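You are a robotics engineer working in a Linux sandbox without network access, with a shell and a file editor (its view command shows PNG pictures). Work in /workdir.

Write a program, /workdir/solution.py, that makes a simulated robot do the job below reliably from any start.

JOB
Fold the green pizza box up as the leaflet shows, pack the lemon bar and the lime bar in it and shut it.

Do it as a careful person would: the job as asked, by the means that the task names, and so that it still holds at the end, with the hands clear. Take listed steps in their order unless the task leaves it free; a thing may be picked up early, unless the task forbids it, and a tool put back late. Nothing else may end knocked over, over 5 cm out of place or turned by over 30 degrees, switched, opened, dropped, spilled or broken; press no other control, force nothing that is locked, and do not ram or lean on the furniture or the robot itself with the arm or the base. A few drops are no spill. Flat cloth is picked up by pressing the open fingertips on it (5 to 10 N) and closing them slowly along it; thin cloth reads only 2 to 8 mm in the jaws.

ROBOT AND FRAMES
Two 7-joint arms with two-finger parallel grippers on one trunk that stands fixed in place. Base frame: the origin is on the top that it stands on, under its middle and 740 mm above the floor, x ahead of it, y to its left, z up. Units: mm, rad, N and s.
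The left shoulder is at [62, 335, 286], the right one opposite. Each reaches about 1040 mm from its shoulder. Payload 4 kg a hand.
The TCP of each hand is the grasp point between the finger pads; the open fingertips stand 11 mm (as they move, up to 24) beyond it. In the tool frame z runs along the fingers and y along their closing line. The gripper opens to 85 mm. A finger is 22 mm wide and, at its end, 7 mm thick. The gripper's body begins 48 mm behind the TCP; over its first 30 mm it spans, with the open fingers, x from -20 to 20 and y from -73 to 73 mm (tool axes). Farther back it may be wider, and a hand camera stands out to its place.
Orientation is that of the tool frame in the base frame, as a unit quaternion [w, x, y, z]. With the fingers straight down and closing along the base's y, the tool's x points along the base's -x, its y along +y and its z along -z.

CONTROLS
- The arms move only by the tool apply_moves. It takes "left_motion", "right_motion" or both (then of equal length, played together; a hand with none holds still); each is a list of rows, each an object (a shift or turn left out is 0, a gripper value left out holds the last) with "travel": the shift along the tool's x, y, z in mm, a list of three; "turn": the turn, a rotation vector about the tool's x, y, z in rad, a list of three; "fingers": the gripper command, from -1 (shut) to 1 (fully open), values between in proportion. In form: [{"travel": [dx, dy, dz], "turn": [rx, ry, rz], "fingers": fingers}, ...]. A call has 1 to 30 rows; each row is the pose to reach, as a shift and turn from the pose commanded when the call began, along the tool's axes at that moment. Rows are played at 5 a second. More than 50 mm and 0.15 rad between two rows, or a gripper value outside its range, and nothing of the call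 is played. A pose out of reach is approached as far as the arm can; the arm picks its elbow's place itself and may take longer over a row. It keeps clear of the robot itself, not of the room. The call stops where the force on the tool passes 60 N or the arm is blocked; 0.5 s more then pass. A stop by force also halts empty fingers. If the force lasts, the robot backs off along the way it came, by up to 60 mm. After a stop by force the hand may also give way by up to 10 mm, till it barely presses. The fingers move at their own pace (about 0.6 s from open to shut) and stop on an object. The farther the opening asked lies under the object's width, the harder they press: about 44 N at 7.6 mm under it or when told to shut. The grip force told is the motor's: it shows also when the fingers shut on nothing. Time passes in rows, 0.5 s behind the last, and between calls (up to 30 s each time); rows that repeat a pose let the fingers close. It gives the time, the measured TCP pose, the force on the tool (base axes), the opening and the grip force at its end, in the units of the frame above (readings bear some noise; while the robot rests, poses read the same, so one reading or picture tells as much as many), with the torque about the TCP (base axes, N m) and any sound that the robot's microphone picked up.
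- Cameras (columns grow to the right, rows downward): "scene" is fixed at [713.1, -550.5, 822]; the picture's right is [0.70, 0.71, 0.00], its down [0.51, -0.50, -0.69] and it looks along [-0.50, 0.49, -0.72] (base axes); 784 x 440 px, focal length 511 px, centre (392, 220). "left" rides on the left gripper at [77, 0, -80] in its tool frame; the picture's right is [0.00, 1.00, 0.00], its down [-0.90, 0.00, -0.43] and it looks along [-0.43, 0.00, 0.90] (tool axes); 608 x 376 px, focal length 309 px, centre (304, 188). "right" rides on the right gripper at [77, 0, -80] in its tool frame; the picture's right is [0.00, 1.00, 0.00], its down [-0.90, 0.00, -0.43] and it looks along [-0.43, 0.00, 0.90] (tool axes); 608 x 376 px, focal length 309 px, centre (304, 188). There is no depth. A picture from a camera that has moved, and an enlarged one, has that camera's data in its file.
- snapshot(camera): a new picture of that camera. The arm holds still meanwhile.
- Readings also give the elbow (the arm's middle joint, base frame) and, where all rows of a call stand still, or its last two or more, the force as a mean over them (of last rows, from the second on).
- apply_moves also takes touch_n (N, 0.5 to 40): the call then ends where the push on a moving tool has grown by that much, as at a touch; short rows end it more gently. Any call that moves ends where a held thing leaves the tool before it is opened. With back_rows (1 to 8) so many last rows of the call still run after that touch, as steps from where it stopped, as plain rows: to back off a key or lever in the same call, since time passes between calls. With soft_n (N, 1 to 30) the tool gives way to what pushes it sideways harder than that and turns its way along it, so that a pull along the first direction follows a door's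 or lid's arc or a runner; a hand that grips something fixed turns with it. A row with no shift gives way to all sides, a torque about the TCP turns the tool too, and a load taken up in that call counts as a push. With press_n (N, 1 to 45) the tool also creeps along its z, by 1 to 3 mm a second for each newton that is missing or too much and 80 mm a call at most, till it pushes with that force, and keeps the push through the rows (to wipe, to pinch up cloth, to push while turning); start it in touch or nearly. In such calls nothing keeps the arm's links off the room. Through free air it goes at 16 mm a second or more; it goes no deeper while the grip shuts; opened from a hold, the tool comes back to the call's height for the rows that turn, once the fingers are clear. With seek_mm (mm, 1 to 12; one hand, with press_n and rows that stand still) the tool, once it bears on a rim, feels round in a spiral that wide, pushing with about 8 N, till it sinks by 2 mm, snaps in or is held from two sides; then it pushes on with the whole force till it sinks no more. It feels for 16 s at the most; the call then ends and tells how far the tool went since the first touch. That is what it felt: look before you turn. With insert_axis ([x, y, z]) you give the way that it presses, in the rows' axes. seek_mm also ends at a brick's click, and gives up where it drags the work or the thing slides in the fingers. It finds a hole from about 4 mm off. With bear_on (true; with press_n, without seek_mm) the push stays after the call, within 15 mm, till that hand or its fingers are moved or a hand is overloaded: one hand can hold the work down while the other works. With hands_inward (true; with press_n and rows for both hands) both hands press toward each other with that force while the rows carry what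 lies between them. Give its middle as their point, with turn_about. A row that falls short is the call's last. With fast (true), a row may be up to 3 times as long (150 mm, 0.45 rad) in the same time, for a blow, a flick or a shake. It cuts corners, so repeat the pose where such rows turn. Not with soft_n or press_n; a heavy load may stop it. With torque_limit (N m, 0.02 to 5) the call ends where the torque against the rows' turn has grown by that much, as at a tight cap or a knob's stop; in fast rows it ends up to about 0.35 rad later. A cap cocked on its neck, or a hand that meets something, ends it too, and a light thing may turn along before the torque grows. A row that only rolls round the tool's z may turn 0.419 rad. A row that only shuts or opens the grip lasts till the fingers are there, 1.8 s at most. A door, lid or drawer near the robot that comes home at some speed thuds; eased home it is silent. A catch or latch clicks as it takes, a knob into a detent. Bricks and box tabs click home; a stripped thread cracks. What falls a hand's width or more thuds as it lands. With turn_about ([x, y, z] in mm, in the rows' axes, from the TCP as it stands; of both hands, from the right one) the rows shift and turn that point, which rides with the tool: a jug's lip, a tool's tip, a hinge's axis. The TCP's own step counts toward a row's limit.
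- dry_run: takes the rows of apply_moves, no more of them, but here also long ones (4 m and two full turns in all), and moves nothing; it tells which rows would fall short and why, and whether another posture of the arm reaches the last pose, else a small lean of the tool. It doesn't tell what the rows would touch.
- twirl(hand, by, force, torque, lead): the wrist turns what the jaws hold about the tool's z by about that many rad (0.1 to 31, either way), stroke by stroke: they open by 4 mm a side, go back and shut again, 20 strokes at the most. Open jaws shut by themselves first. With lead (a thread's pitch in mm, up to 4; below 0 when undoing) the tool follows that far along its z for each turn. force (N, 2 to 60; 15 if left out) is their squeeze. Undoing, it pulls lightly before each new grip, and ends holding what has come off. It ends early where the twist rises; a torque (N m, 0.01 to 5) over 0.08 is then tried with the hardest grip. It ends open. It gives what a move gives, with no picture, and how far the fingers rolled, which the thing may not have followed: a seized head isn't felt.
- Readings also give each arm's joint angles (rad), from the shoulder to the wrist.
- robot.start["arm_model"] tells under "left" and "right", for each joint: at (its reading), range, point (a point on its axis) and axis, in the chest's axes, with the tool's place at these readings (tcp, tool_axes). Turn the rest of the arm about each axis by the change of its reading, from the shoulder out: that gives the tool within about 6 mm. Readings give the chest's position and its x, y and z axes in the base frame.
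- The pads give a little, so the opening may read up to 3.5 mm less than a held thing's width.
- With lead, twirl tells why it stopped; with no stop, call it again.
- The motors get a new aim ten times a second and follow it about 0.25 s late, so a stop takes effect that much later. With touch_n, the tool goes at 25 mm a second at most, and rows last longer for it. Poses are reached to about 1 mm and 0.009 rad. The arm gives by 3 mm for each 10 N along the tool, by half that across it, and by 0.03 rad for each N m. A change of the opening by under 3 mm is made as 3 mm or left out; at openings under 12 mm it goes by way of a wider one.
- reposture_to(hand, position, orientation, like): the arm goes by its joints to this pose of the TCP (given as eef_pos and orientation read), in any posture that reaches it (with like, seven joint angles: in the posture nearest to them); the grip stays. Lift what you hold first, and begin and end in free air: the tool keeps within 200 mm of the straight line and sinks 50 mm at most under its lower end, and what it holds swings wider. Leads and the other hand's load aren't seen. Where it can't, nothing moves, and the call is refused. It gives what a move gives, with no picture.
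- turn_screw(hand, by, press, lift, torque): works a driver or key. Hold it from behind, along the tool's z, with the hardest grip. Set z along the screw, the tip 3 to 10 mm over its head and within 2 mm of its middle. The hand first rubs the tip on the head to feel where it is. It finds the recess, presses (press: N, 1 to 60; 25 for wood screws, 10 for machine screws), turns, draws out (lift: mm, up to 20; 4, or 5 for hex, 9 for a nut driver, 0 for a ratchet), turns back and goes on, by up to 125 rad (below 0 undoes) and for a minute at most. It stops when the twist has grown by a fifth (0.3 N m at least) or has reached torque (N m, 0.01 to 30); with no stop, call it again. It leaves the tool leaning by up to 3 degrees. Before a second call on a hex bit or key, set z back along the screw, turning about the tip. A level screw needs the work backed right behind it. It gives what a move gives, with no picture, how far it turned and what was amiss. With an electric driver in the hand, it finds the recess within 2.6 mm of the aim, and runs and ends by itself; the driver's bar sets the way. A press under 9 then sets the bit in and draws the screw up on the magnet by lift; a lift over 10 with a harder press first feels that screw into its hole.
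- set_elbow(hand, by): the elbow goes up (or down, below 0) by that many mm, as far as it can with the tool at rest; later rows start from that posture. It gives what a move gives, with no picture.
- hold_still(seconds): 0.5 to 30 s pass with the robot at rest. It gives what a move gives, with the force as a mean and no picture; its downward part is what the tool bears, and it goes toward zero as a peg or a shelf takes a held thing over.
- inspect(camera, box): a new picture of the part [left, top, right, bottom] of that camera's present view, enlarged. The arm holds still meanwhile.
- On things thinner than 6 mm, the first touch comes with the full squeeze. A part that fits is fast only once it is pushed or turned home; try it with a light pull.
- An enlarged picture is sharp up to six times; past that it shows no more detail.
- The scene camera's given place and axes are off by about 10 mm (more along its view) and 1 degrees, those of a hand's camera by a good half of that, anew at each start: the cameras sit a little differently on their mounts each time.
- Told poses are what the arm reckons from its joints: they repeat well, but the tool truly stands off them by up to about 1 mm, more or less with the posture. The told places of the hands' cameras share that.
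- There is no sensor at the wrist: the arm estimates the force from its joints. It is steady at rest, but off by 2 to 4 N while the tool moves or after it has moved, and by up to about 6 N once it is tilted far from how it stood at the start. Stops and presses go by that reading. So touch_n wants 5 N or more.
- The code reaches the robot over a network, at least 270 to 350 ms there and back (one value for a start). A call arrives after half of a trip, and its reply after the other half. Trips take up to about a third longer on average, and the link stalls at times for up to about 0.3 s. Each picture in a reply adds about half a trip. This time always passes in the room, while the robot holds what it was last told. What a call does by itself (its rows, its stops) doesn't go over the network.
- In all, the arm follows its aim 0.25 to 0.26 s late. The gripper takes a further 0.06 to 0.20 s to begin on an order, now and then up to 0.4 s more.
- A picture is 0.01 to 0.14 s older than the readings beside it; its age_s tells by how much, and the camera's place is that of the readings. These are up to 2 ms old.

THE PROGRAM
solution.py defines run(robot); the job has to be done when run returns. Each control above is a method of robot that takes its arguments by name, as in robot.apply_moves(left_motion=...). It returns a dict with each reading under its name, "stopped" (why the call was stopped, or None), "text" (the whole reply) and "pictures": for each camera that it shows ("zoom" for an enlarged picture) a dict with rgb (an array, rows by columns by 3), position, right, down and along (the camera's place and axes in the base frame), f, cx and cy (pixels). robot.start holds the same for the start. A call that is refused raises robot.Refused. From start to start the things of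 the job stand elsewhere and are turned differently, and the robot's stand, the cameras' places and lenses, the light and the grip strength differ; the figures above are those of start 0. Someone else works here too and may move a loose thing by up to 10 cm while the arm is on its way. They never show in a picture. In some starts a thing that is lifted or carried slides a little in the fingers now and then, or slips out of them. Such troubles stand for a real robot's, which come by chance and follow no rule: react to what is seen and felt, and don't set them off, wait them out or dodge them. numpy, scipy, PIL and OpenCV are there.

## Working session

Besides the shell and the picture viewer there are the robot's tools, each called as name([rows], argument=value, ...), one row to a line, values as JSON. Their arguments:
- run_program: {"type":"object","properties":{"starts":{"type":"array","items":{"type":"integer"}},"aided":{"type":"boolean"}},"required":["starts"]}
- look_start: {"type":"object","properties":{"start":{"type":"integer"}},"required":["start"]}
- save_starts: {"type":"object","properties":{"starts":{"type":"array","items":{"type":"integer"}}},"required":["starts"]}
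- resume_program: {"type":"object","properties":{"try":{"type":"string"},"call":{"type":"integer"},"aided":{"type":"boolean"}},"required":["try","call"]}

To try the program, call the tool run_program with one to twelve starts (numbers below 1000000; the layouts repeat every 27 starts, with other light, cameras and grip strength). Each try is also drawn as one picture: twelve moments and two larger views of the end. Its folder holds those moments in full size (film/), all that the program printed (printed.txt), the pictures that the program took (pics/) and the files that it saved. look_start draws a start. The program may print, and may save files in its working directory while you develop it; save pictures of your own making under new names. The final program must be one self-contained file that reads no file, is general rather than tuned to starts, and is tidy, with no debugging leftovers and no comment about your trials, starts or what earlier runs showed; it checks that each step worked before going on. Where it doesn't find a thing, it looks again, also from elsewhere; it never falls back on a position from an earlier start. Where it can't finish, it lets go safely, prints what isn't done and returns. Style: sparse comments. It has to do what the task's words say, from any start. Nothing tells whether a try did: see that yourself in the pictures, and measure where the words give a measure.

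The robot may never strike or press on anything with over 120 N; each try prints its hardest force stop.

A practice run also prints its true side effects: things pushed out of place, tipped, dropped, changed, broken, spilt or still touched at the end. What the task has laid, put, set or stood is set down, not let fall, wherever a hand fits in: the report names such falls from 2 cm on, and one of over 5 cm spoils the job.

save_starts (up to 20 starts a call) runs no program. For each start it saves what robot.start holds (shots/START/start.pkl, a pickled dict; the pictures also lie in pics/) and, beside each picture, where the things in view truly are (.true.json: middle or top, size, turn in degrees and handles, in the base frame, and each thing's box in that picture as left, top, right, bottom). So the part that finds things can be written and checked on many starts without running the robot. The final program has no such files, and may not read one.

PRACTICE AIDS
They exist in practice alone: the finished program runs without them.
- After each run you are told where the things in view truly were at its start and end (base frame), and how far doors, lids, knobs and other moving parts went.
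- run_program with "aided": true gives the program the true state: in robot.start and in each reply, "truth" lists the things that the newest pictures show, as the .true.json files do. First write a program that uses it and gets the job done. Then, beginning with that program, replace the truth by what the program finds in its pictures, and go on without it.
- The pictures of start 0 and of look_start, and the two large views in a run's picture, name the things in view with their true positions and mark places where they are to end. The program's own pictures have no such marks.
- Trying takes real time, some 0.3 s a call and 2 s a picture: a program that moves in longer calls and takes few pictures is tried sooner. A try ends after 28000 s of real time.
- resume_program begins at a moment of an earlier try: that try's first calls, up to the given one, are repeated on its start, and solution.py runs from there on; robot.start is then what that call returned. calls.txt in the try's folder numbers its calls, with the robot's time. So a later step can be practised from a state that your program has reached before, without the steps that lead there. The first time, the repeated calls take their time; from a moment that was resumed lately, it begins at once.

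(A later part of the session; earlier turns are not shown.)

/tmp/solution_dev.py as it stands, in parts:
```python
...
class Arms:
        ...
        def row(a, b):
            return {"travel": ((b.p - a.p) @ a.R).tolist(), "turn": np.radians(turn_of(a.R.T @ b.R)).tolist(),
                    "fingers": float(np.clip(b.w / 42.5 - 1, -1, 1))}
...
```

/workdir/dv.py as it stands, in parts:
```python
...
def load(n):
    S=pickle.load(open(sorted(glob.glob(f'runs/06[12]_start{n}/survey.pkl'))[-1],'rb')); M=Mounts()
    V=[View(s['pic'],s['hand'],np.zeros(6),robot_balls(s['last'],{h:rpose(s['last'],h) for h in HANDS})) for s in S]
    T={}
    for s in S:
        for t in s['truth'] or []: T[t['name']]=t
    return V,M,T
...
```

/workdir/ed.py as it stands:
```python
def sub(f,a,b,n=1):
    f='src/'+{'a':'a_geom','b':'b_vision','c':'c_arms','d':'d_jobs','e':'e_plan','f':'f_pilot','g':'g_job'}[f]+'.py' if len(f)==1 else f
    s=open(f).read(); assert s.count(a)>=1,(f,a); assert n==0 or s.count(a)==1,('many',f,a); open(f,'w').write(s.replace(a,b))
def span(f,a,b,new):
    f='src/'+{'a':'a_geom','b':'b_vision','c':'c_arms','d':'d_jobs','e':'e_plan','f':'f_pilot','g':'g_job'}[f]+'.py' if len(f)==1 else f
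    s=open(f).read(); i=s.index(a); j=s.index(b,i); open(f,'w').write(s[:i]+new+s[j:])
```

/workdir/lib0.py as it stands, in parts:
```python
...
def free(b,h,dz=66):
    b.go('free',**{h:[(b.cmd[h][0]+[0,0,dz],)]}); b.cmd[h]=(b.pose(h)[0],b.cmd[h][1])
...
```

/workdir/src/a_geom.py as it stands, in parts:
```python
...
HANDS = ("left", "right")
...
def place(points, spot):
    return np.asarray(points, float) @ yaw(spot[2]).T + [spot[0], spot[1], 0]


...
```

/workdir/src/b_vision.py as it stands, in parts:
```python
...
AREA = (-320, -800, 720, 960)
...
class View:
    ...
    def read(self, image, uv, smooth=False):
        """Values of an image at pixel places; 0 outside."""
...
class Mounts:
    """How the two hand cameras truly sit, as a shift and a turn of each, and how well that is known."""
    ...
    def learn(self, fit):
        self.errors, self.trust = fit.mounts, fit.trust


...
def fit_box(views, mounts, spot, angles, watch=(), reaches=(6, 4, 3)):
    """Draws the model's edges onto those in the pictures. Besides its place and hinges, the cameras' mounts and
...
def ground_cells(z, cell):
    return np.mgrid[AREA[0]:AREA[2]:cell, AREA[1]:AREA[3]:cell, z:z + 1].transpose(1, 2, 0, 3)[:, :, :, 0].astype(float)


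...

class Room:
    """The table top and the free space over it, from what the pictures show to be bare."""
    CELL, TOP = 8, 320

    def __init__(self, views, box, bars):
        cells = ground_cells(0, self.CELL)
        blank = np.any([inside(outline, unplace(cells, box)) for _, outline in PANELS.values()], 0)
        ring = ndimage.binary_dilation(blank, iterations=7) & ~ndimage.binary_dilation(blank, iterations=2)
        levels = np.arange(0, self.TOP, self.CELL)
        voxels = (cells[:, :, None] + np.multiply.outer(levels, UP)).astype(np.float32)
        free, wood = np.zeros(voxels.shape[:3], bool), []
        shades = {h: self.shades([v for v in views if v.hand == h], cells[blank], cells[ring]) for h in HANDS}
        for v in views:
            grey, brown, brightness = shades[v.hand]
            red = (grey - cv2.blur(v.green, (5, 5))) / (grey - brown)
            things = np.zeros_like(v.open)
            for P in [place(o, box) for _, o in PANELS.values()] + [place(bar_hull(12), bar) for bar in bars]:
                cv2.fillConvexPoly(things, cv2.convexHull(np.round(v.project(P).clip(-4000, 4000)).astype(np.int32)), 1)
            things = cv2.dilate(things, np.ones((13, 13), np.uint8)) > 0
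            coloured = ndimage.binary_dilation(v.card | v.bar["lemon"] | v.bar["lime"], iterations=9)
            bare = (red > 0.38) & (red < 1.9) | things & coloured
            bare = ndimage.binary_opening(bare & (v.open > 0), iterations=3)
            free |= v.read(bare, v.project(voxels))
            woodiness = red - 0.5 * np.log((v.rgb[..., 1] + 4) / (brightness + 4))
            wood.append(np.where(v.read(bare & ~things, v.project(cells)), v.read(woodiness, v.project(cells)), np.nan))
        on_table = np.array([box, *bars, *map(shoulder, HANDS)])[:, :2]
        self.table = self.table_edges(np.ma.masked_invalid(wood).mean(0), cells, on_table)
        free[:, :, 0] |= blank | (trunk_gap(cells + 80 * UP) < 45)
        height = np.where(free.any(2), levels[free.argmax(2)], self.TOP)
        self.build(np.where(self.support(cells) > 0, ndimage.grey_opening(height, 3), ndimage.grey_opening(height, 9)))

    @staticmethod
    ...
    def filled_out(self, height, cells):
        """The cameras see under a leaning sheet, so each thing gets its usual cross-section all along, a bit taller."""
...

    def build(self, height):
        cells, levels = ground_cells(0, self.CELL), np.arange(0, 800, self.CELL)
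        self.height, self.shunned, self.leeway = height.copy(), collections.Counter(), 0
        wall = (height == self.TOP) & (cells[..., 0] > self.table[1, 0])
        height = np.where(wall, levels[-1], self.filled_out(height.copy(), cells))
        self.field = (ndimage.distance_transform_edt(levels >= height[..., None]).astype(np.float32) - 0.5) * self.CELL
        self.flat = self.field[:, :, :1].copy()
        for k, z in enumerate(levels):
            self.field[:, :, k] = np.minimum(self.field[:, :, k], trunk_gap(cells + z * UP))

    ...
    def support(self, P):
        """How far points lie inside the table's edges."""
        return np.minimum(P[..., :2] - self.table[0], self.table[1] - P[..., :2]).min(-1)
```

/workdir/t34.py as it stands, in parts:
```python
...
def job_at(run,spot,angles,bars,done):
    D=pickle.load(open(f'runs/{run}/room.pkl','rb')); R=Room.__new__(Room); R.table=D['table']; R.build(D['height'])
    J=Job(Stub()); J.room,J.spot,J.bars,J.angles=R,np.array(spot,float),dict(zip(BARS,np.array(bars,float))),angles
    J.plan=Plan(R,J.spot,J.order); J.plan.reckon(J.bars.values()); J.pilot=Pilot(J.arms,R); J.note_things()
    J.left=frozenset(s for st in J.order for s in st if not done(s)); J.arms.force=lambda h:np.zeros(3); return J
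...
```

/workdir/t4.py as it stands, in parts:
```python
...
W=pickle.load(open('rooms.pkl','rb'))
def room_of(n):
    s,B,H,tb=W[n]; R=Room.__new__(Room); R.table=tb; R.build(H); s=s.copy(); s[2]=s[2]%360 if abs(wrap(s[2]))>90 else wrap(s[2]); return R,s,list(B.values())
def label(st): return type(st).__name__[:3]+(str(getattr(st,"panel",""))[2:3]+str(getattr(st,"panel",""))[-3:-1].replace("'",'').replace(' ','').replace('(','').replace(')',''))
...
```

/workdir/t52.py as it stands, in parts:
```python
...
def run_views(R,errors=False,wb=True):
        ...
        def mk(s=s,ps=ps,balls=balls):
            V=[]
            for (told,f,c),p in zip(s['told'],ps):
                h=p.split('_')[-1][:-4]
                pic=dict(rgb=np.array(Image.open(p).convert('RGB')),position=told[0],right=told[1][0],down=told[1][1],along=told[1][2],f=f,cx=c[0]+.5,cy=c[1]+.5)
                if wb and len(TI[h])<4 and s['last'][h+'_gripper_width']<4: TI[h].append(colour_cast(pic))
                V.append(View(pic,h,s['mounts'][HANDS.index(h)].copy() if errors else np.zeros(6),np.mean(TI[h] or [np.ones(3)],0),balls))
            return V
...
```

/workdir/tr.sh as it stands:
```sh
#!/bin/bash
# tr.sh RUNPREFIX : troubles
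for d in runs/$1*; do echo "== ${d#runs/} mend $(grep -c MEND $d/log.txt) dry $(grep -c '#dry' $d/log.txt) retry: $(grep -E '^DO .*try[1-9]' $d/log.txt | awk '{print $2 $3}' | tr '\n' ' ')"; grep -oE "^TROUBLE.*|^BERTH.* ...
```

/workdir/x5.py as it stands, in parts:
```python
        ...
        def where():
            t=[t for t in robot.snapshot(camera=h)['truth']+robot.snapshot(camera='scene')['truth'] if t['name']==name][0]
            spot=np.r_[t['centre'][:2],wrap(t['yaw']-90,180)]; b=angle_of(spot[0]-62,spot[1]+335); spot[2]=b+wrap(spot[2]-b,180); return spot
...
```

```bash
cd /workdir && ./tr.sh 105 150 | head -60; grep -h SLIDE runs/105*/log.txt | head -30; grep -nE "^(DO|DRAG|CARRY|TROUBLE|STANDBACK|ROOM|PLAN|SLIDE|BERTH)" runs/105_start1031/log.txt | tail -52 | cut -c1-150
```

```text
== 105_start1026 mend 10 dry 0 retry: Foldw+ 
== 105_start1029 mend 16 dry 0 retry: 
== 105_start1031 mend 11 dry 0 retry: Folds- 
      7 TROUBLE the lime bar was missed @take<carry<h<pack<advance
      1 TROUBLE packing the bars does not work @pack<advance<work
== 105_start1043 mend 10 dry 0 retry: 
== 105_start1044 mend 6 dry 0 retry: 
== 105_start1046 mend 12 dry 0 retry: 
== 105_start1047 mend 12 dry 0 retry: 
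      1 TROUBLE stopped in row 2 (left hand): the held thing left the tool; the commanded pose is now the measured one @must<carry<h<pack<advance
== 105_start1048 mend 7 dry 0 retry: 
== 105_start1050 mend 15 dry 0 retry: 
== 105_start1051 mend 18 dry 0 retry: 
== 105_start1052 mend 10 dry 0 retry: 
== 105_start1109 mend 11 dry 0 retry: 
      1 TROUBLE stopped in row 13 (left hand): the held thing left the tool; the commanded pose is now the measured one @must<follow<carry<h<pack
SLIDE lemon left at(41 0 28) l(7 0) k0 (288 205 -71) by(23 19 0) leeway0
SLIDE lime right at(41 0 28) l(7 0) k1 (45 205 37) by(5 -30 0) leeway0
SLIDE lemon left at(26 0 28) l(35 0) k1 (240 300 -180) by(-23 -19 0) leeway0
SLIDE lime right at(-39 0 28) l(7 0) k0 (-3 117 -6) by(-5 30 0) leeway0
SLIDE lemon left at(-40 0 27) l(0 0) k1 (-32 -202 81) by(15 26 0) leeway0
SLIDE lime right at(-37 0 28) l(14 0) k1 (477 -41 1) by(-30 0 0) leeway0
SLIDE lemon left at(-39 0 28) l(7 0) k1 (0 -159 120) by(-30 0 0) leeway0
SLIDE lime left at(37 0 28) l(-14 0) k1 (300 -300 30) by(-23 19 0) leeway0
SLIDE lemon left at(-41 0 28) l(-7 0) k1 (-4 -217 71) by(-28 10 0) leeway0
SLIDE lime right at(40 0 27) l(0 0) k0 (361 -361 120) by(5 -30 0) leeway0
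SLIDE lemon right at(41 0 28) l(7 0) k0 (286 124 72) by(-15 26 0) leeway0
SLIDE lime right at(41 0 28) l(7 0) k0 (168 140 5) by(23 19 0) leeway0
SLIDE lemon left at(41 0 28) l(7 0) k0 (160 530 17) by(28 48 0) leeway0
SLIDE lime left at(40 0 27) l(0 0) k0 (29 652 -60) by(23 -19 0) leeway0
SLIDE lemon right at(41 0 28) l(7 0) k0 (206 188 30) by(23 19 0) leeway0
SLIDE lime right at(-37 0 28) l(14 0) k1 (81 141 -91) by(-30 0 0) leeway0
SLIDE lemon right at(41 0 28) l(7 0) k1 (242 240 180) by(23 19 0) leeway0
SLIDE lime right at(-40 0 27) l(0 0) k0 (123 128 81) by(-15 26 0) leeway0
SLIDE lemon right at(-39 0 28) l(7 0) k1 (59 159 -120) by(-30 0 0) leeway0
SLIDE lime right at(41 0 28) l(7 0) k0 (202 262 -3) by(23 19 0) leeway0
SLIDE lemon right at(41 0 28) l(7 0) k1 (238 280 -180) by(-23 -19 0) leeway0
SLIDE lime right at(-37 0 28) l(14 0) k0 (17 144 70) by(30 0 0) leeway0
SLIDE lemon left at(40 0 27) l(0 0) k1 (24 -197 -56) by(-28 10 0) leeway0
SLIDE lime left at(-46 0 28) l(-35 0) k0 (171 -294 -81) by(28 10 0) leeway0
7:ROOM box(51 179 5) lemon(17 -181 85) lime(272 -171 -8) table(-136 -408 560 728)
10:ROOM box(51 179 5) lemon(17 -181 85) lime(272 -171 -8) table(-136 -408 560 728)
11:PLAN Fold s-:49 Fold s+:266 Ear e--:34 Ear e-+:107 Ear e+-:171 Ear e++:182 LiftFront:250 Roll:197 Lock:504 Fold w-:235 Fold w+:429 Fold flap:147 Ra
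12:DO Fold s+ try0 box(51 179 5) left:(144 -54 25) h180 l(0 -10) right:(-44 0 27) h180 l(0 0)
36:DRAG right (76 -42 43) h90 l(0 0) (48 181 3)->(210 -176 24) n39
37:CARRY lemon left 0/1 (17 -181 85)->(-40 -200 120)
44:STANDBACK False {'lemon'}
53:STANDBACK False {'lemon'}
57:DRAG right (76 -42 43) h90 l(0 0) (47 181 3)->(210 -176 24) n39
58:CARRY lime left 0/1 (272 -171 -8)->(480 -40 180)
82:DRAG right (76 -42 43) h90 l(0 0) (46 181 3)->(210 -176 24) n39
101:DO Fold s- try0 box(209 -175 24) left:(-144 54 25) h180 l(0 10) right:(44 0 27) h0 l(0 0)
123:DO Fold s- try1 box(212 -173 23) left:(-144 54 25) h-0 l(0 10) right:(44 0 27) h0 l(0 0)
139:DO Ear e-+ try0 box(212 -172 23) left:(-124 85 40) h-135 l(-8 8) right:(47 0 29) h0 l(12 0)
155:DO Ear e++ try0 box(213 -172 23) left:(118 85 39) h-135 l(0 0) right:(5 -125 28) h-90 l(12 0)
172:DRAG left (76 -42 43) h-90 l(0 0) (212 -173 23)->(150 -22 12) n17
184:DO Ear e+- try0 box(151 -23 12) right:(122 -87 41) h135 l(8 -8) left:(0 50 28) h-0 l(0 12)
200:DO Ear e-- try0 box(151 -21 12) left:(-124 -82 40) h-90 l(-12 0) right:(47 0 29) h180 l(12 0)
217:DO LiftFront try0 box(151 -21 12) right:(91 -170 25) h180 l(0 8) left:(0 -6 28) h0 l(0 10)
234:DO Roll try0 box(151 -22 12) left:(23 -208 40) h-90 l(8 0) right:(-35 165 28) h135 l(-13 -13)
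253:DO Lock try0 box(150 -23 11) left:(-40 -76 74) h0 l(0 0)
268:DRAG right (76 0 43) h90 l(0 0) (149 -23 11)->(255 -308 12) n27
280:DO Fold w- try0 box(254 -307 12) left:(-131 223 24) h180 l(0 0) right:(43 212 28) h45 l(7 -7)
298:DO Fold w+ try0 box(257 -305 12) right:(131 223 24) h0 l(0 0) left:(-43 218 28) h-135 l(-7 7)
316:DO Fold flap try0 box(257 -306 12) right:(-4 344 25) h90 l(-10 0) left:(42 175 28) h-90 l(18 0)
323:STANDBACK False {'lime'}
348:DO RaiseBack try0 box(261 -310 13) left:(-20 319 51) h-90 l(0 12) right:(0 -78 43) h0 l(10 0)
370:STANDBACK False set()
375:SLIDE lemon left at(-40 0 27) l(0 0) k1 (-32 -202 81) by(15 26 0) leeway0
393:CARRY lemon left 0/1 (-12 -176 80)->(252 -265 13)
415:DRAG right (0 -78 43) h0 l(10 0) (262 -308 13)->(180 -44 12) n25
428:SLIDE lime right at(-37 0 28) l(14 0) k1 (477 -41 1) by(-30 0 0) leeway0
448:STANDBACK False {'lime'}
452:CARRY lime left 0/0 (444 -41 -1)->(183 -62 12)
461:TROUBLE the lime bar was missed @take<carry<h<pack<advance
465:CARRY lime left 5/0 (445 -40 1)->(380 -60 0)
490:CARRY lime left 1/1 (381 -60 -180)->(183 -62 12)
496:TROUBLE the lime bar was missed @take<carry<h<pack<advance
500:CARRY lime left 2/0 (379 -60 -180)->(183 -62 12)
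507:TROUBLE the lime bar was missed @take<carry<h<pack<advance
511:CARRY lime right 1/1 (382 -60 -179)->(183 -63 192)
517:TROUBLE the lime bar was missed @take<carry<h<pack<advance
521:CARRY lime right 2/0 (380 -61 -180)->(183 -62 12)
525:STANDBACK False {'lime'}
533:TROUBLE the lime bar was missed @take<carry<h<pack<advance
536:STANDBACK False {'lime'}
541:CARRY lime right 0/1 (380 -61 -180)->(183 -61 12)
547:TROUBLE the lime bar was missed @take<carry<h<pack<advance
551:CARRY lime left 3/1 (379 -62 -180)->(183 -63 12)
560:TROUBLE the lime bar was missed @take<carry<h<pack<advance
564:TROUBLE packing the bars does not work @pack<advance<work
```

```bash
cd /workdir && sed -n 428,520p runs/105_start1031/log.txt | grep -v "set_e\|MEND" | cut -c1-190
```

```text
SLIDE lime right at(-37 0 28) l(14 0) k1 (477 -41 1) by(-30 0 0) leeway0
  #510 941s apply |l F(-2 0 -2) |r*8 p(131 -60 401) w66/0 F(0 0 0) 
  #512 946s apply |l F(-2 0 -2) |r*20 p(267 -191 240) w66/0 F(0 0 1) 
  #514 950s apply |l*11 p(144 41 239) w0/21 F(0 -1 -1) |r F(1 1 0) 
  #516 955s apply |l*20 p(137 -98 240) w0/21 F(-1 1 0) |r*20 p(428 28 399) w66/0 F(1 -1 1) 
  #518 957s apply |l*5 p(176 -16 330) w0/22 F(-1 0 -2) |r*5 p(378 -93 400) w66/0 F(1 0 1) 
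  #520 960s apply |l F(-1 0 -2) |r*8 p(515 -41 143) w66/0 F(1 -1 1) 
  ~ (179 -44 12) sh0.52 d2.7 
  SEE  err([1.  1.1 0.1]) 
  #523 962s apply |l F(-1 0 -2) |r*3 p(518 -40 64) w66/0 F(1 0 1) 
  #525 965s apply |l F(-1 0 -2) |r*6 p(518 -39 28) w66/0 F(1 0 1) 
  #526 967s apply |l F(-1 0 -2) |r*3 p(517 -39 28) w52/0 F(1 0 1) 
  #527 969s apply |l F(-1 0 -2) |r*3 p(517 -39 28) w45/2 F(1 0 1)  T: lime(476 -40 1)(0, 10.0)
  #528 970s hold_ |l F(-1 0 -2) |r F(1 0 1) 
  #529 971s hold_ |l F(-1 0 -2) |r F(1 0 1) 
  #530 973s hold_ |l F(-1 0 -2) |r F(1 0 1) 
  #531 974s apply |l F(-1 0 -2) |r*4 p(487 -40 28) w45/2 F(0 0 1)  T: lime(446 -40 1)(0, 10.0)
  #532 976s apply |l F(-1 0 -2) |r*3 p(487 -40 28) w54/0 F(0 0 1) 
  #533 978s apply |l F(-1 0 -2) |r*4 p(487 -40 145) w54/0 F(1 1 1) 
  ~ (179 -44 12) sh0.48 d2.7 
STANDBACK False {'lime'}
  #537 985s apply |l*26 p(177 -17 330) w0/21 F(-1 0 -1) |r*26 p(360 -116 329) w0/26 F(0 1 1) 
  ~ (179 -43 12) sh0.53 d1.8 
  SEE  err([0.7 1.6 0.3]) 
CARRY lime left 0/0 (444 -41 -1)->(183 -62 12)
  #541 989s apply |l F(-1 0 -1) |r*6 p(291 -234 330) w0/26 F(1 -2 0) 
  #544 998s apply |l*28 p(443 -41 142) w66/0 F(-1 1 -1) |r F(1 0 0) 
  ~ (178 -43 12) sh0.67 d2.4 
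  SEE  err([0.  1.6 0.2]) 
  #547 1000s apply |l*3 p(446 -40 62) w66/0 F(-2 2 -1) |r F(1 0 0) 
  #549 1003s apply |l*6 p(447 -40 40) w66/0 F(-2 1 -1) |r F(1 0 0) stopped in row 6 (left hand): the force on the tool changed by as much as was asked; the commanded pose now lies on the row
TROUBLE the lime bar was missed @take<carry<h<pack<advance
  #550 1005s apply |l*3 p(446 -40 145) w66/0 F(-2 0 -1) |r F(1 0 0) 
  ~ (178 -43 12) sh0.69 d2.4 
  SEE  err([0.  1.6 0.2]) 
CARRY lime left 5/0 (445 -40 1)->(380 -60 0)
  #554 1011s apply |l*11 p(440 -40 143) w66/0 F(-3 0 -2) |r F(1 0 0) 
  #557 1017s apply |l F(-2 0 -2) |r*17 p(473 -151 399) w0/27 F(0 0 0) 
  #560 1021s apply |l F(-2 0 -2) |r*4 p(400 -184 330) w0/27 F(1 0 1) 
  ~ (179 -43 12) sh0.64 d2.8 
  SEE  err([0.8 1.7 0.3]) 
  #563 1024s apply |l*3 p(442 -39 65) w66/0 F(-2 1 -2) |r F(2 0 1) 
  #565 1027s apply |l*6 p(442 -39 28) w66/0 F(-2 0 -1) |r F(2 0 1) 
  #566 1029s apply |l*3 p(442 -39 28) w52/0 F(-2 0 -1) |r F(2 0 1) 
  #567 1031s apply |l*3 p(442 -39 29) w44/2 F(-1 1 0) |r F(2 0 1)  T: lime(446 -40 0)(0, 10.0)
  #568 1032s hold_ |l F(-1 1 0) |r F(2 0 1) 
  #569 1033s hold_ |l F(-1 1 0) |r F(2 0 1) 
  #570 1035s hold_ |l F(-1 1 0) |r F(2 0 1) 
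  #571 1036s apply |l*2 p(441 -39 46) w44/2 F(-2 0 -4) |r F(2 0 1) 
  #573 1038s apply |l*3 p(374 -59 47) w44/2 F(-2 -1 -2) |r F(2 0 1)  T: lime(378 -60 0)(0, 28.0)
  #574 1039s apply |l*1 p(374 -60 44) w44/1 F(-2 -1 -2) |r F(2 0 1) 
  #575 1040s apply |l*4 p(375 -61 28) w44/2 F(-2 0 1) |r F(2 0 1) stopped in row 4 (left hand): the held thing left the tool; the commanded pose is now the measured one
  #576 1042s apply |l*3 p(375 -61 28) w54/0 F(-2 0 -1) |r F(2 0 1) 
  #577 1044s apply |l*4 p(375 -60 144) w54/0 F(-2 0 -2) |r F(2 0 1) 
  ~ (179 -43 12) sh0.62 d2.9 
  SEE  err([0.9 1.7 0.3]) 
CARRY lime left 1/1 (381 -60 -180)->(183 -62 12)
  #581 1049s apply |l*13 p(379 -60 143) w66/0 F(-1 1 0) |r*13 p(432 -334 330) w0/26 F(0 0 0) 
  ~ (179 -45 12) sh0.71 d3.0 
  SEE  err([1.  0.4 0.1]) 
  #584 1052s apply |l*3 p(377 -61 64) w66/0 F(-1 0 -1) |r F(0 0 0) 
  #586 1054s apply |l*6 p(377 -61 43) w66/0 F(-2 0 0) |r F(0 0 0) stopped in row 6 (left hand): the force on the tool changed by as much as was asked; the commanded pose now lies on the row'
TROUBLE the lime bar was missed @take<carry<h<pack<advance
  #587 1056s apply |l*3 p(377 -61 144) w66/0 F(-1 0 -2) |r F(0 0 0) 
  ~ (179 -44 12) sh0.71 d2.4 
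  SEE  err([0.9 1.4 0.1]) 
CARRY lime left 2/0 (379 -60 -180)->(183 -62 12)
  #591 1064s apply |l*28 p(378 -60 324) w66/0 F(-2 1 -2) |r*28 p(432 -334 330) w0/27 F(0 0 0) 
  #593 1067s apply |l*6 p(378 -61 143) w66/0 F(-2 1 0) |r*6 p(432 -334 330) w0/26 F(0 0 0) 
  ~ (179 -45 12) sh0.62 d3.5 
  SEE  err([ 1.1  0.5 -0.1]) 
  #596 1070s apply |l*3 p(378 -60 64) w66/0 F(-1 1 0) |r F(0 0 0) 
  #598 1072s apply |l*6 p(380 -60 45) w66/0 F(-2 1 0) |r F(0 0 0) stopped in row 5 (left hand): the force on the tool changed by as much as was asked; the commanded pose now lies on the row'
TROUBLE the lime bar was missed @take<carry<h<pack<advance
  #599 1074s apply |l*3 p(379 -61 144) w66/0 F(-2 0 -1) |r F(0 0 0) 
  ~ (179 -44 12) sh0.63 d3.5 
  SEE  err([ 1.2  0.5 -0.1]) 
CARRY lime right 1/1 (382 -60 -179)->(183 -63 192)
  #603 1082s apply |l*28 p(23 -35 330) w0/28 F(-1 1 -1) |r*28 p(379 -60 144) w66/0 F(0 0 1) 
  ~ (179 -43 12) sh0.53 d1.9 
  SEE  err([1.5 1.7 0.2]) 
  #606 1085s apply |l F(-1 1 -1) |r*3 p(378 -61 63) w66/0 F(0 -1 1) 
  #608 1087s apply |l F(-1 1 -1) |r*6 p(379 -60 44) w66/0 F(1 0 2) stopped in row 5 (right hand): the force on the tool changed by as much as was asked; the commanded pose now lies on the ro
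TROUBLE the lime bar was missed @take<carry<h<pack<advance
  #609 1089s apply |l F(-1 1 -1) |r*3 p(379 -62 144) w66/0 F(-1 1 0) 
  ~ (179 -44 12) sh0.55 d1.8 
  SEE  err([1.4 1.3 0.3]) 
```

```bash
cd /workdir && cat pr.py | head -20; python3 pr.py 105_start1031; ls runs/105_start1031/pics | awk -F_ '$1>=583 && $1<=590' | head; grep -h "loaf tin" shots/1031/pics/*.true.json | head -2 | cut -c1-200; python3 -c "
import json,glob
for f in sorted(glob.glob('shots/1031/pics/*.true.json'))[:1]:
    T=json.load(open(f)); T=T if isinstance(T,list) else T.get('things',T)
    print([t for t in T if 'tin' in t['name']])"
```

```text
import pickle,sys
exec(open('solution.py').read())
ims=[]
for a in sys.argv[1:]:
    if a.isdigit():
        s,B,H,T=pickle.load(open('rooms.pkl','rb'))[int(a)]
    else:
        D=pickle.load(open(f'runs/{a}/room.pkl','rb')); s,B,H,T=D['spot'],D['bars'],D['height'],D['table']
    im=cv2.applyColorMap((H*255./320).astype('u1'),cv2.COLORMAP_VIRIDIS); k=3; im=cv2.resize(im,None,fx=k,fy=k,interpolation=cv2.INTER_NEAREST)
    px=lambda P: np.round((P[:,[1,0]]-[AREA[1],AREA[0]])/8*k).astype(np.int32)
    for _,o in PANELS.values(): cv2.polylines(im,[px(place(o,s))],True,(0,255,0))
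    for b in B.values(): cv2.polylines(im,[px(place(bar_points(200)[[0,1,3,2]],b))],True,(0,200,255))
    (x0,y0),(x1,y1)=T; cv2.polylines(im,[px(np.array([[x0,y0],[x1,y0],[x1,y1],[x0,y1]]))],True,(255,255,255))
    for c in ((0,0),(62,335),(62,-335)): cv2.circle(im,tuple(px(np.array([c]))[0].tolist()),int(50/8*k),(0,0,255))
    cv2.putText(im,a,(5,20),0,.7,(255,255,255),2); ims.append(im); print(a,np.round(s),T.tolist())
while len(ims)%2: ims.append(ims[0]*0)
cv2.imwrite('v/m.png',np.vstack([np.hstack(ims[i:i+2]) for i in range(0,len(ims),2)]))
105_start1031 [ 51. 179.   5.] [[-136.0, -408.0], [560.0, 728.0]]
585_left.json
585_left.png
586_right.json
586_right.png
589_left.json
589_left.png
590_right.json
590_right.png
{"time_s": 0.0, "things": [{"name": "green pizza box", "centre": [50.0, 179.0, 2.0], "size": [153.0, 163.0, 3.0], "yaw": 5.0, "tilt": 0, "foot_top_z": [0.0, 3.0]}, {"name": "lemon bar", "centre": [18.
{"time_s": 0.0, "things": [{"name": "green pizza box", "centre": [50.0, 179.0, 2.0], "size": [153.0, 163.0, 3.0], "yaw": 5.0, "tilt": 0, "foot_top_z": [0.0, 3.0]}, {"name": "lemon bar", "centre": [18.
[{'name': 'loaf tin', 'centre': [445.0, -230.0, 35.0], 'size': [250.0, 130.0, 70.0], 'yaw': -84.0, 'tilt': 0, 'foot_top_z': [0.0, 70.0]}]
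```

View /workdir/v/m.png

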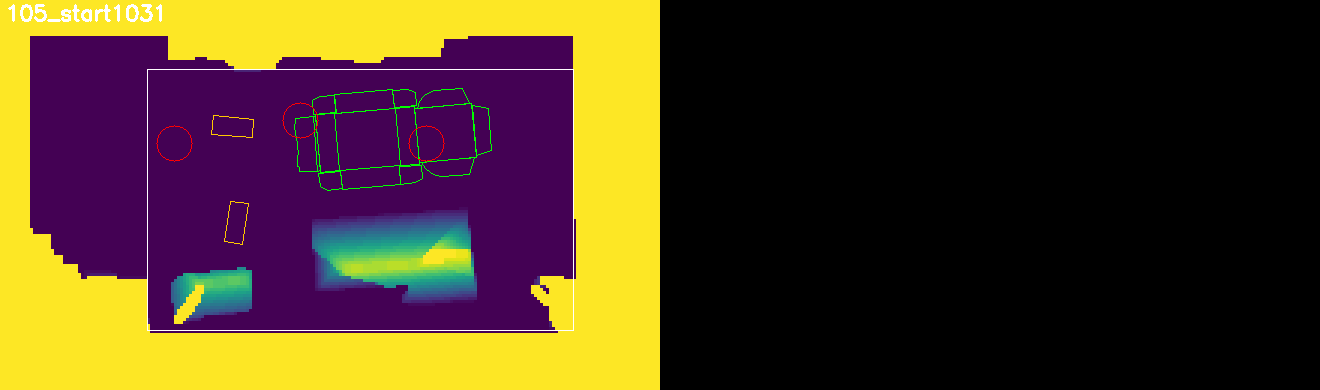

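```bash
cd /workdir && python3 -c "
from PIL import Image
import glob
d='runs/105_start1031/pics/'
fs=[d+'585_left.png',d+'583_right.png']+sorted(glob.glob(d+'00*_right.png'))+sorted(glob.glob(d+'01*_right.png'))
import os
fs=[f for f in fs if os.path.exists(f)][:8]; print(fs)
o=Image.new('RGB',(608*2,376*((len(fs)+1)//2)))
for i,f in enumerate(fs): o.paste(Image.open(f),(608*(i%2),376*(i//2)))
o.save('v/m.png')"
```

```text
['runs/105_start1031/pics/585_left.png', 'runs/105_start1031/pics/000_right.png', 'runs/105_start1031/pics/006_right.png', 'runs/105_start1031/pics/010_right.png', 'runs/105_start1031/pics/014_right.png', 'runs/105_start1031/pics/018_right.png']
```

View /workdir/v/m.png

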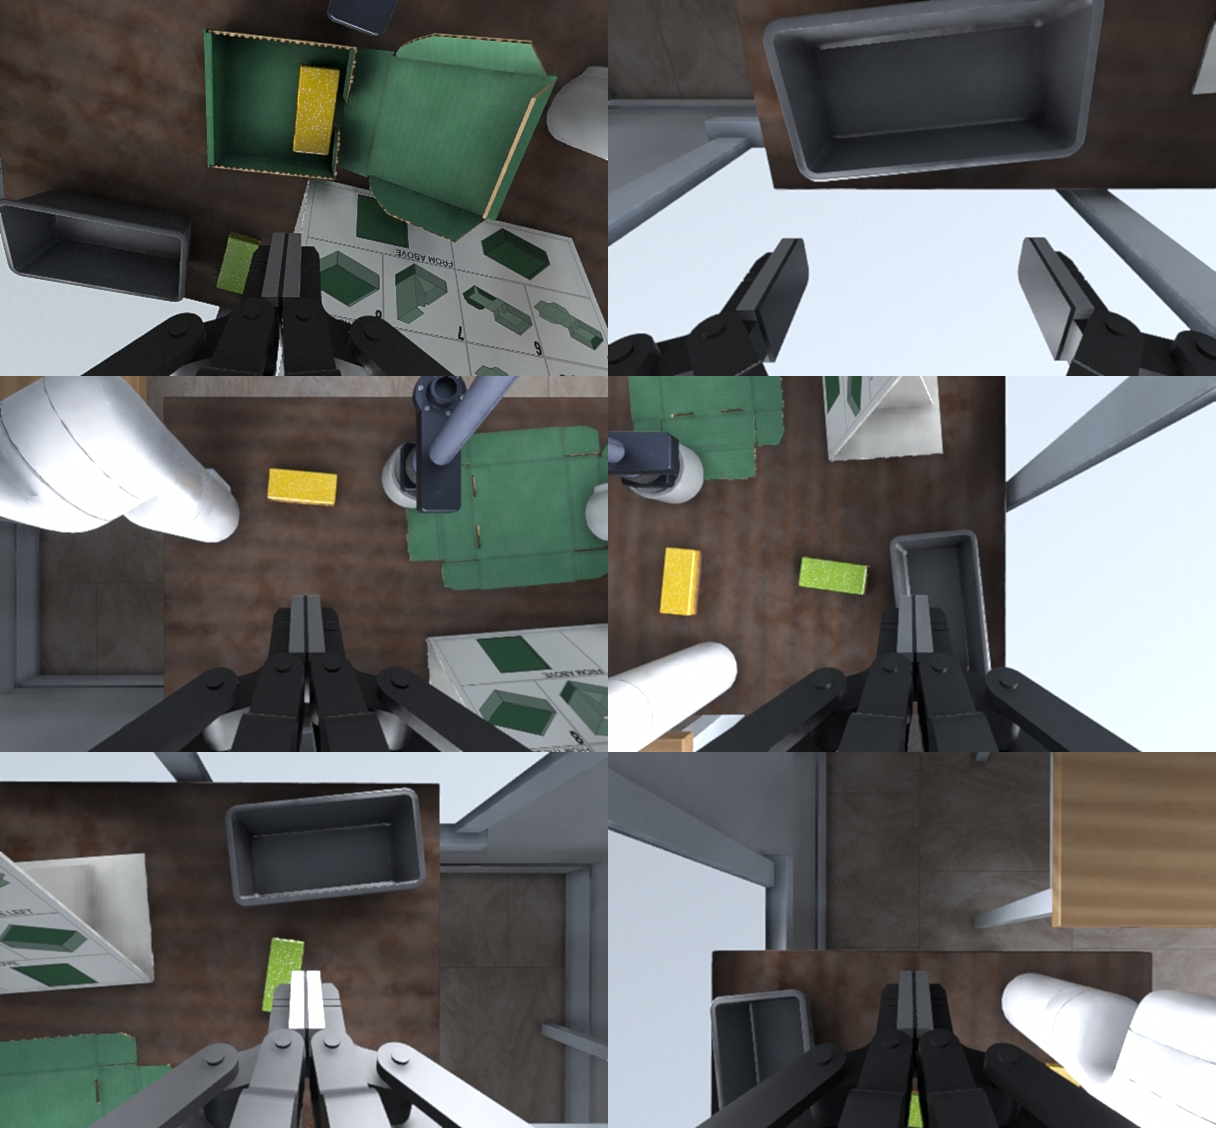

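```bash
cd /workdir && cat t52.py | head -40; grep -n "^AREA\|^def ground_cells" -A4 src/b_vision.py | head -20; ls runs | grep -E "^(096|103|105)" | tr '\n' ' '
```

```text
exec(open('dv.py').read())
from PIL import Image
def run_views(R,errors=False,wb=True):
    TI={h:[] for h in HANDS}
    S=pickle.load(open(R+'/shots.pkl','rb')); P=iter([p for p in sorted(glob.glob(R+'/pics/*.png')) if '/000_' not in p]); out=[]
    for s in S:
        last=s['last']; balls=robot_balls(last,{h:rpose(last,h) for h in HANDS}); ps=[next(P) for _ in s['told']]
        def mk(s=s,ps=ps,balls=balls):
            V=[]
            for (told,f,c),p in zip(s['told'],ps):
                h=p.split('_')[-1][:-4]
                pic=dict(rgb=np.array(Image.open(p).convert('RGB')),position=told[0],right=told[1][0],down=told[1][1],along=told[1][2],f=f,cx=c[0]+.5,cy=c[1]+.5)
                if wb and len(TI[h])<4 and s['last'][h+'_gripper_width']<4: TI[h].append(colour_cast(pic))
                V.append(View(pic,h,s['mounts'][HANDS.index(h)].copy() if errors else np.zeros(6),np.mean(TI[h] or [np.ones(3)],0),balls))
            return V
        out.append((s,mk))
    return out
if __name__=='__main__':
    S=run_views(sys.argv[1]); V=sum((mk() for s,mk in S[:4]),[]); M=Mounts()
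    sp=find_blank(V); print(sp)
    if sp is not None:
        fit=fit_box(V,M,sp,{},reaches=(12,12,8,5,3,2)); print(fit.spot,fit.share,[find_bar(V,n,(fit.spot,{})) for n in BARS])
    ims=[]
    for v in V[:6]:
        m=np.dstack([v.bar['lemon'],v.card|v.bar['lemon'],v.bar['lime']])*255.; ims.append(np.hstack([v.rgb,m]))
    cv2.imwrite('v/m.png',cv2.resize(np.vstack([np.hstack(ims[i:i+2]) for i in (0,2,4)]),None,fx=.7,fy=.7)[...,::-1])
5:AREA = (-320, -800, 720, 960)
6-LEEWAYS = (0, 5, 10, 15)
7-
8-
9-def robot_balls(reading, poses):
--
267:def ground_cells(z, cell):
268-    return np.mgrid[AREA[0]:AREA[2]:cell, AREA[1]:AREA[3]:cell, z:z + 1].transpose(1, 2, 0, 3)[:, :, :, 0].astype(float)
269-
270-
271-def card_signs(views, points):
096_start141 096_start143 096_start144 096_start145 096_start146 096_start147 096_start148 096_start149 096_start153 096_start163 096_start164 096_start166 103_start1001 103_start1014 103_start1022 103_start1033 103_start1042 103_start1049 103_start1069 103_start1088 103_start1099 103_start1109 103_start1111 103_start147 105_start1026 105_start1029 105_start1031 105_start1043 105_start1044 105_start1046 105_start1047 105_start1048 105_start1050 105_start1051 105_start1052 105_start1109 
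```

```bash
cd /workdir && cat > t63.py <<'E'
# dump free voxels of the surveys
exec(open('t52.py').read().split("if __name__")[0])
src=open('src/b_vision.py').read(); a=src.index('class Room:'); exec(src[a:].replace("        height = np.where(free.any(2)","        self.free = free\n        height = np.where(free.any(2)"))
out={}
for R in sys.argv[2:]:
    S=run_views('runs/'+R); V=sum((mk() for s,mk in S if s['by'] in('tour','survey')),[]); D=pickle.load(open(f'runs/{R}/room.pkl','rb'))
    M=Mounts(); V0=V[:8]; fit=fit_box(V0,M,D['spot'],{},reaches=(12,12,8,5,3,2)); M.learn(fit)
    for v in V: v.error=M.errors[HANDS.index(v.hand)] if hasattr(v,'error') else None
    room=Room(V,D['spot'],list(D['bars'].values())); print(R,len(V),(room.height!=D['height']).mean(),flush=True)
    out[R]=dict(free=np.packbits(room.free,axis=2),table=room.table,spot=D['spot'],bars=D['bars'],height=room.height)
pickle.dump(out,open(sys.argv[1],'wb'))
E
sed -n '/^class View/,/def frame/p' src/b_vision.py | head -30; sed -n '/^class Mounts/,/^class /p' src/b_vision.py | head -24
```

```text
class View:
    """A hand camera's picture; error is a shift and a turn in its axes, balls give the robot, which hides a part."""

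    def __init__(self, picture, hand, error, tint, balls):
        axes = np.array([picture[k] for k in ("right", "down", "along")], float)
        self.told = np.array(picture["position"], float), axes
        self.f, self.centre = picture["f"], np.array([picture["cx"], picture["cy"]]) - 0.5
        self.hand, self.error = hand, error
        raw = cv2.GaussianBlur(np.asarray(picture["rgb"], np.float32), (0, 0), 0.7)
        self.rgb = np.float32(raw / np.where(raw > 250, np.minimum(tint, 1), tint))
        r, g, b = np.moveaxis(self.rgb + 4, -1, 0)
        self.green = (g - r) / (g + r)
        self.card = (self.green > 0.13) & (g > 0.97 * b) & (b > 0.75 * r) & (g > 16)
        hue = cv2.cvtColor(self.rgb / 255, cv2.COLOR_RGB2HSV)[..., 0]
        yellowish = (g - b > 12 + 0.07 * g) & (g > 45)
        self.bar = {"lemon": yellowish & (hue > 40) & (hue < 61), "lime": yellowish & (hue > 59) & (hue < 102)}
        self.glare = (g > 225) & (g - b < 30)
        self.open = np.ones(g.shape, np.uint8)
        eye, axes = self.frame()
        ring = np.linspace(0, 360, 16, endpoint=False)
        for centre, radius in zip((balls[:, :3] - eye) @ axes.T, balls[:, 3]):
            far = norm(centre)
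            if far > radius + 8 and centre[2] > 0:
                u = np.cross(centre, [0.6, 0.8, 0.01])
                u, v = u / norm(u), np.cross(centre / far, u / norm(u))
                rim = centre + (np.outer(cos(ring), u) + np.outer(sin(ring), v)) * radius * 1.05
                uv = self.centre + self.f * rim[:, :2] / np.maximum(rim[:, 2:], 0.1 * far)
                cv2.fillConvexPoly(self.open, np.round(uv).astype(np.int32), 0)
        self.face = np.clip((self.green - 0.01) / 0.16, 0, 1) * (b > 0.7 * r)
        unprinted = cv2.morphologyEx(self.face, cv2.MORPH_CLOSE, np.ones((9, 9)))
class Mounts:
    """How the two hand cameras truly sit, as a shift and a turn of each, and how well that is known."""

    def __init__(self):
        self.errors, self.trust = np.zeros((2, 6)), np.diag(np.tile([5, 5, 7, 0.5, 0.5, 0.5], 2) ** -2.0)

    def learn(self, fit):
        self.errors, self.trust = fit.mounts, fit.trust


class Fit(NamedTuple):
```

```bash
cd /workdir && A="105_start1031 103_start1069 103_start1042 105_start1043 105_start1044 103_start1001 103_start1109 103_start1022 103_start1049 103_start1099 103_start1014"; B="105_start1026 105_start1029 105_start1046 105_start1047 105_start1048 105_start1050 105_start1051 105_start1052 103_start147 103_start1111 103_start1033 103_start1088"; (python3 t63.py freeA.pkl $A > o1.txt 2>&1 & python3 t63.py freeB.pkl $B > o2.txt 2>&1; wait); cat o1.txt o2.txt | cut -c1-100
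cat > t64.py <<'E'
exec(open('dv.py').read())
F={**pickle.load(open('freeA.pkl','rb')),**pickle.load(open('freeB.pkl','rb'))}
def things(n):
    T={}
    for m in range(n%27,1119,27):
        for f in glob.glob(f'shots/{m}/pics/*.true.json'):
            for t in json.load(open(f))['things']:
                if 'pizza' not in t['name'] and 'bar' not in t['name']: T[t['name']]=t
    return T
def rect(t): return place(np.array([[a,b,0] for a,b in ((-1,-1),(1,-1),(1,1),(-1,1))])*np.array(t['size'])/2,(*t['centre'][:2],t['yaw']))
if __name__=='__main__':
  ims=[]
  for R in sys.argv[1:]:
    D=F[R]; free=np.unpackbits(D['free'],axis=2)[:,:,:40]>0; row=[]
    for z in (0,4,8,12,20):
        im=cv2.resize(np.repeat(free[60:125,40:180,z,None],3,2).astype('u1')*200,None,fx=3,fy=3,interpolation=cv2.INTER_NEAREST)
        px=lambda P: np.round(((P[:,[1,0]]-[AREA[1],AREA[0]])/8+.5-[40,60])*3).astype(np.int32)
        for t in things(int(R.split('start')[1])).values(): cv2.polylines(im,[px(rect(t))],True,(0,0,255))
        cv2.putText(im,f'{R[9:]} z{z*8}',(5,20),0,.6,(0,160,0),2); row.append(im)
    ims.append(np.hstack(row[:4]))
  cv2.imwrite('v/m.png',np.vstack(ims))
E
python3 t64.py 105_start1031 103_start1069 105_start1043 103_start1001 103_start1049 103_start1099
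```

```text
105_start1031 10 0.009230769230769232
103_start1069 10 0.007202797202797203
103_start1042 10 0.006118881118881119
105_start1043 10 0.006783216783216783
105_start1044 10 0.00527972027972028
103_start1001 10 0.0034615384615384616
103_start1109 10 0.006398601398601399
103_start1022 10 0.00451048951048951
103_start1049 10 0.0036013986013986015
103_start1099 10 0.006153846153846154
103_start1014 10 0.005979020979020979
105_start1026 8 0.013706293706293707
105_start1029 8 0.000979020979020979
105_start1046 8 6.993006993006993e-05
105_start1047 8 0.002307692307692308
105_start1048 8 0.0005244755244755245
105_start1050 8 0.0018181818181818182
105_start1051 8 0.005384615384615384
105_start1052 8 0.0004195804195804196
103_start147 8 0.0011888111888111888
103_start1111 8 0.0002797202797202797
103_start1033 8 0.00045454545454545455
103_start1088 8 0.0035664335664335666
```

View /workdir/v/m.png

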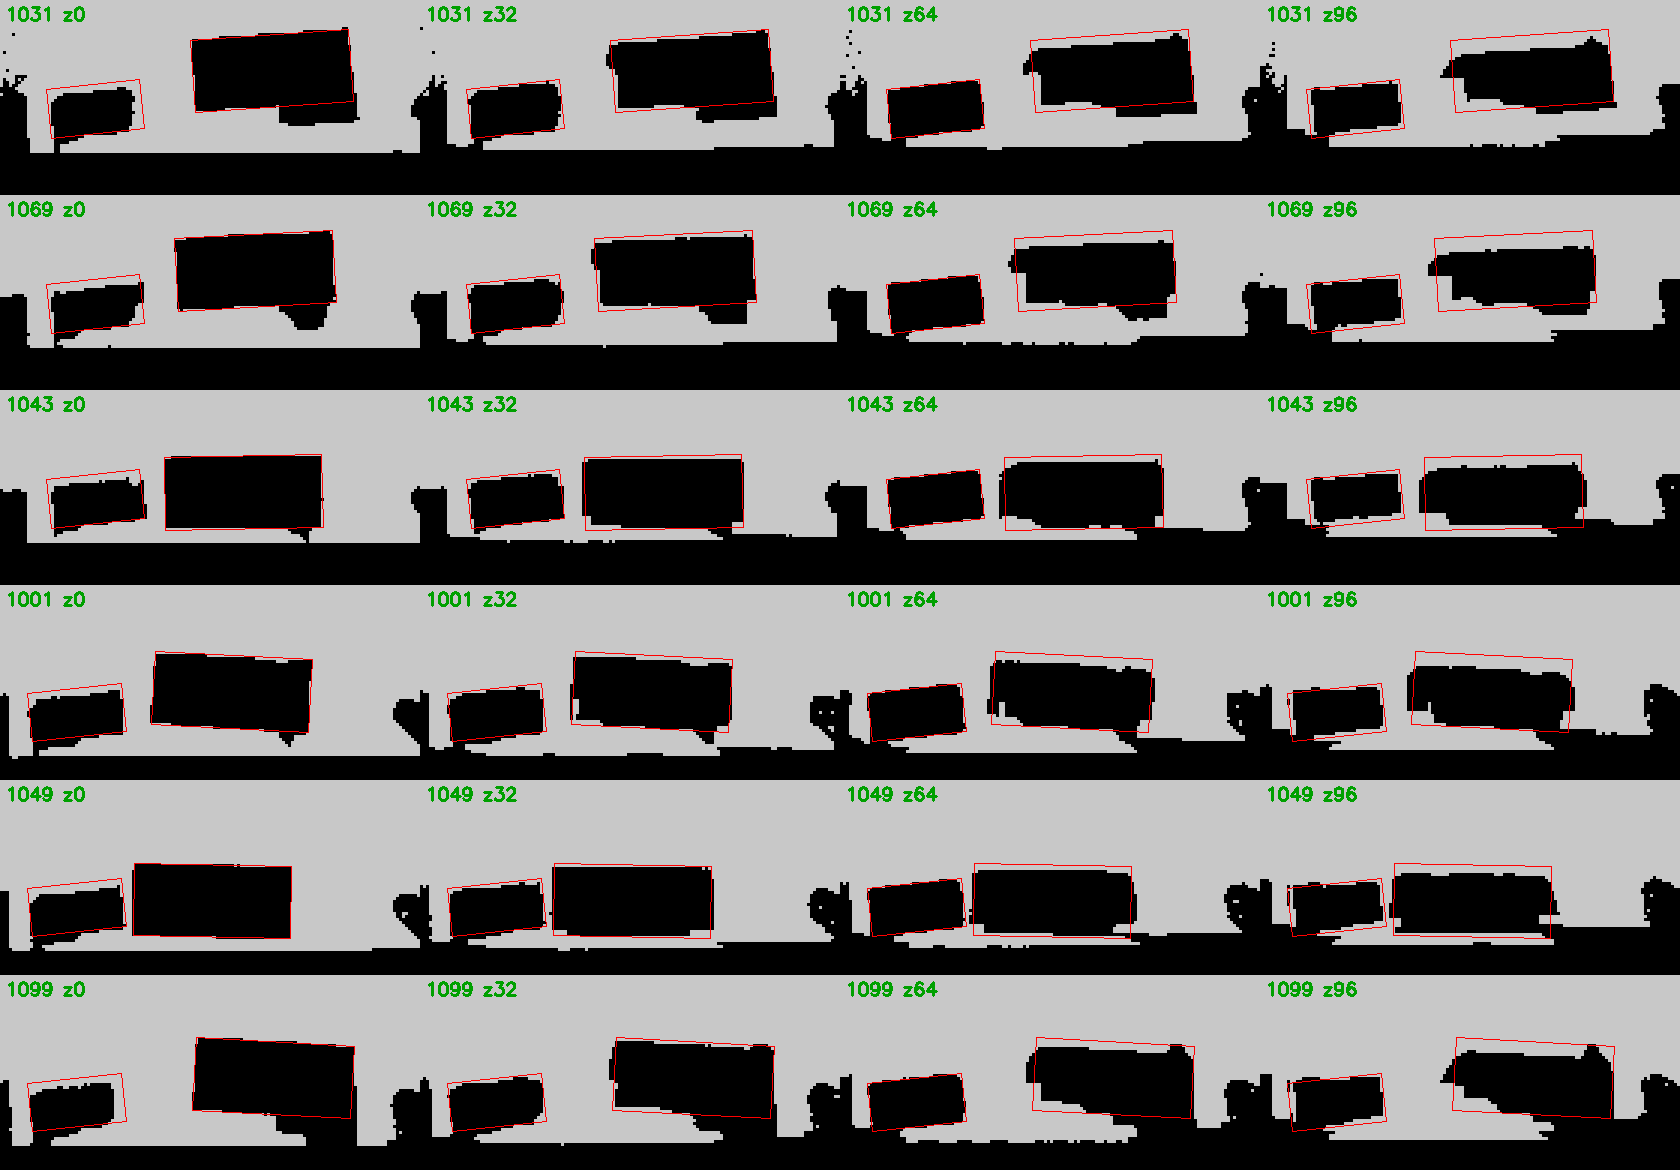

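```bash
cd /workdir && python3 - <<'E'
from ed import *
sub('b','''        self.build(np.where(self.support(cells) > 0, ndimage.grey_opening(height, 3), ndimage.grey_opening(height, 9)))
''','''        height = np.where(self.support(cells) > 0, ndimage.grey_opening(height, 3), ndimage.grey_opening(height, 9))
        self.build(height, free)
''')
span('b','''    def build(self, height):''','''        self.flat = ''','''    def build(self, height, free):
        cells, levels = ground_cells(0, self.CELL), np.arange(0, 800, self.CELL)
        self.height, self.shunned, self.leeway = height.copy(), collections.Counter(), 0
        wall = (height == self.TOP) & (cells[..., 0] > self.table[1, 0])
        solid = levels < np.where(wall, levels[-1], self.filled_out(height.copy(), cells))[..., None]
        # A rim may stand out over table that is seen bare.
        beside = ndimage.maximum_filter(height.clip(0, 130) * (self.support(cells) > 20), 9)
        solid[..., :free.shape[2]] |= ~free & (levels[:free.shape[2]] < beside[..., None])
        self.field = (ndimage.distance_transform_edt(~solid).astype(np.float32) - 0.5) * self.CELL
''')
sub('t4.py','''def room_of(n):
    s,B,H,tb=W[n]; R=Room.__new__(Room); R.table=tb; R.build(H);''','''FREE={**pickle.load(open('freeA.pkl','rb')),**pickle.load(open('freeB.pkl','rb'))}
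def room_of(n):
    if n>100:
        D=[v for k,v in FREE.items() if k.endswith(f'start{n}')][0]; s,B,H,tb=D['spot'],D['bars'],D['height'],D['table']; fr=np.unpackbits(D['free'],axis=2)[:,:,:40]>0
    else: s,B,H,tb=W[n]; fr=np.ones(H.shape+(40,),bool)
    R=Room.__new__(Room); R.table=tb; R.build(H,fr);''')
sub('t34.py',"R.build(D['height'])","R.build(D['height'],np.ones(D['height'].shape+(40,),bool))")
E
grep -n "self.height\|room.height" src/*.py; cat > t65.py <<'E'
exec(open('t4.py').read().split("if __name__")[0]); exec(open('t64.py').read().split("if __name__")[0].split('\n',1)[1])
ims=[]
for n in map(int,sys.argv[1:]):
    R,s,B=room_of(n); R0=Room.__new__(Room); R0.table=R.table; R0.build(R.height,np.ones(R.height.shape+(40,),bool)); row=[]
    for z in (4,8,12):
        im=np.dstack([R.field[20:125,20:200,z]>0,R0.field[20:125,20:200,z]>0,R0.field[20:125,20:200,z]>0]).astype('u1')*200
        im=cv2.resize(im,None,fx=3,fy=3,interpolation=cv2.INTER_NEAREST)
        px=lambda P: np.round(((P[:,[1,0]]-[AREA[1],AREA[0]])/8+.5-[20,20])*3).astype(np.int32)
        for t in things(n).values(): cv2.polylines(im,[px(rect(t))],True,(0,0,255))
        cv2.putText(im,f'{n} z{z*8}',(5,20),0,.6,(0,160,0),2); row.append(im)
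    ims.append(np.hstack(row))
cv2.imwrite('v/m.png',np.vstack(ims))
E
python3 t65.py 1031 1069 1049 1047
```

```text
src/b_vision.py:398:        self.height, self.shunned, self.leeway = height.copy(), collections.Counter(), 0
```

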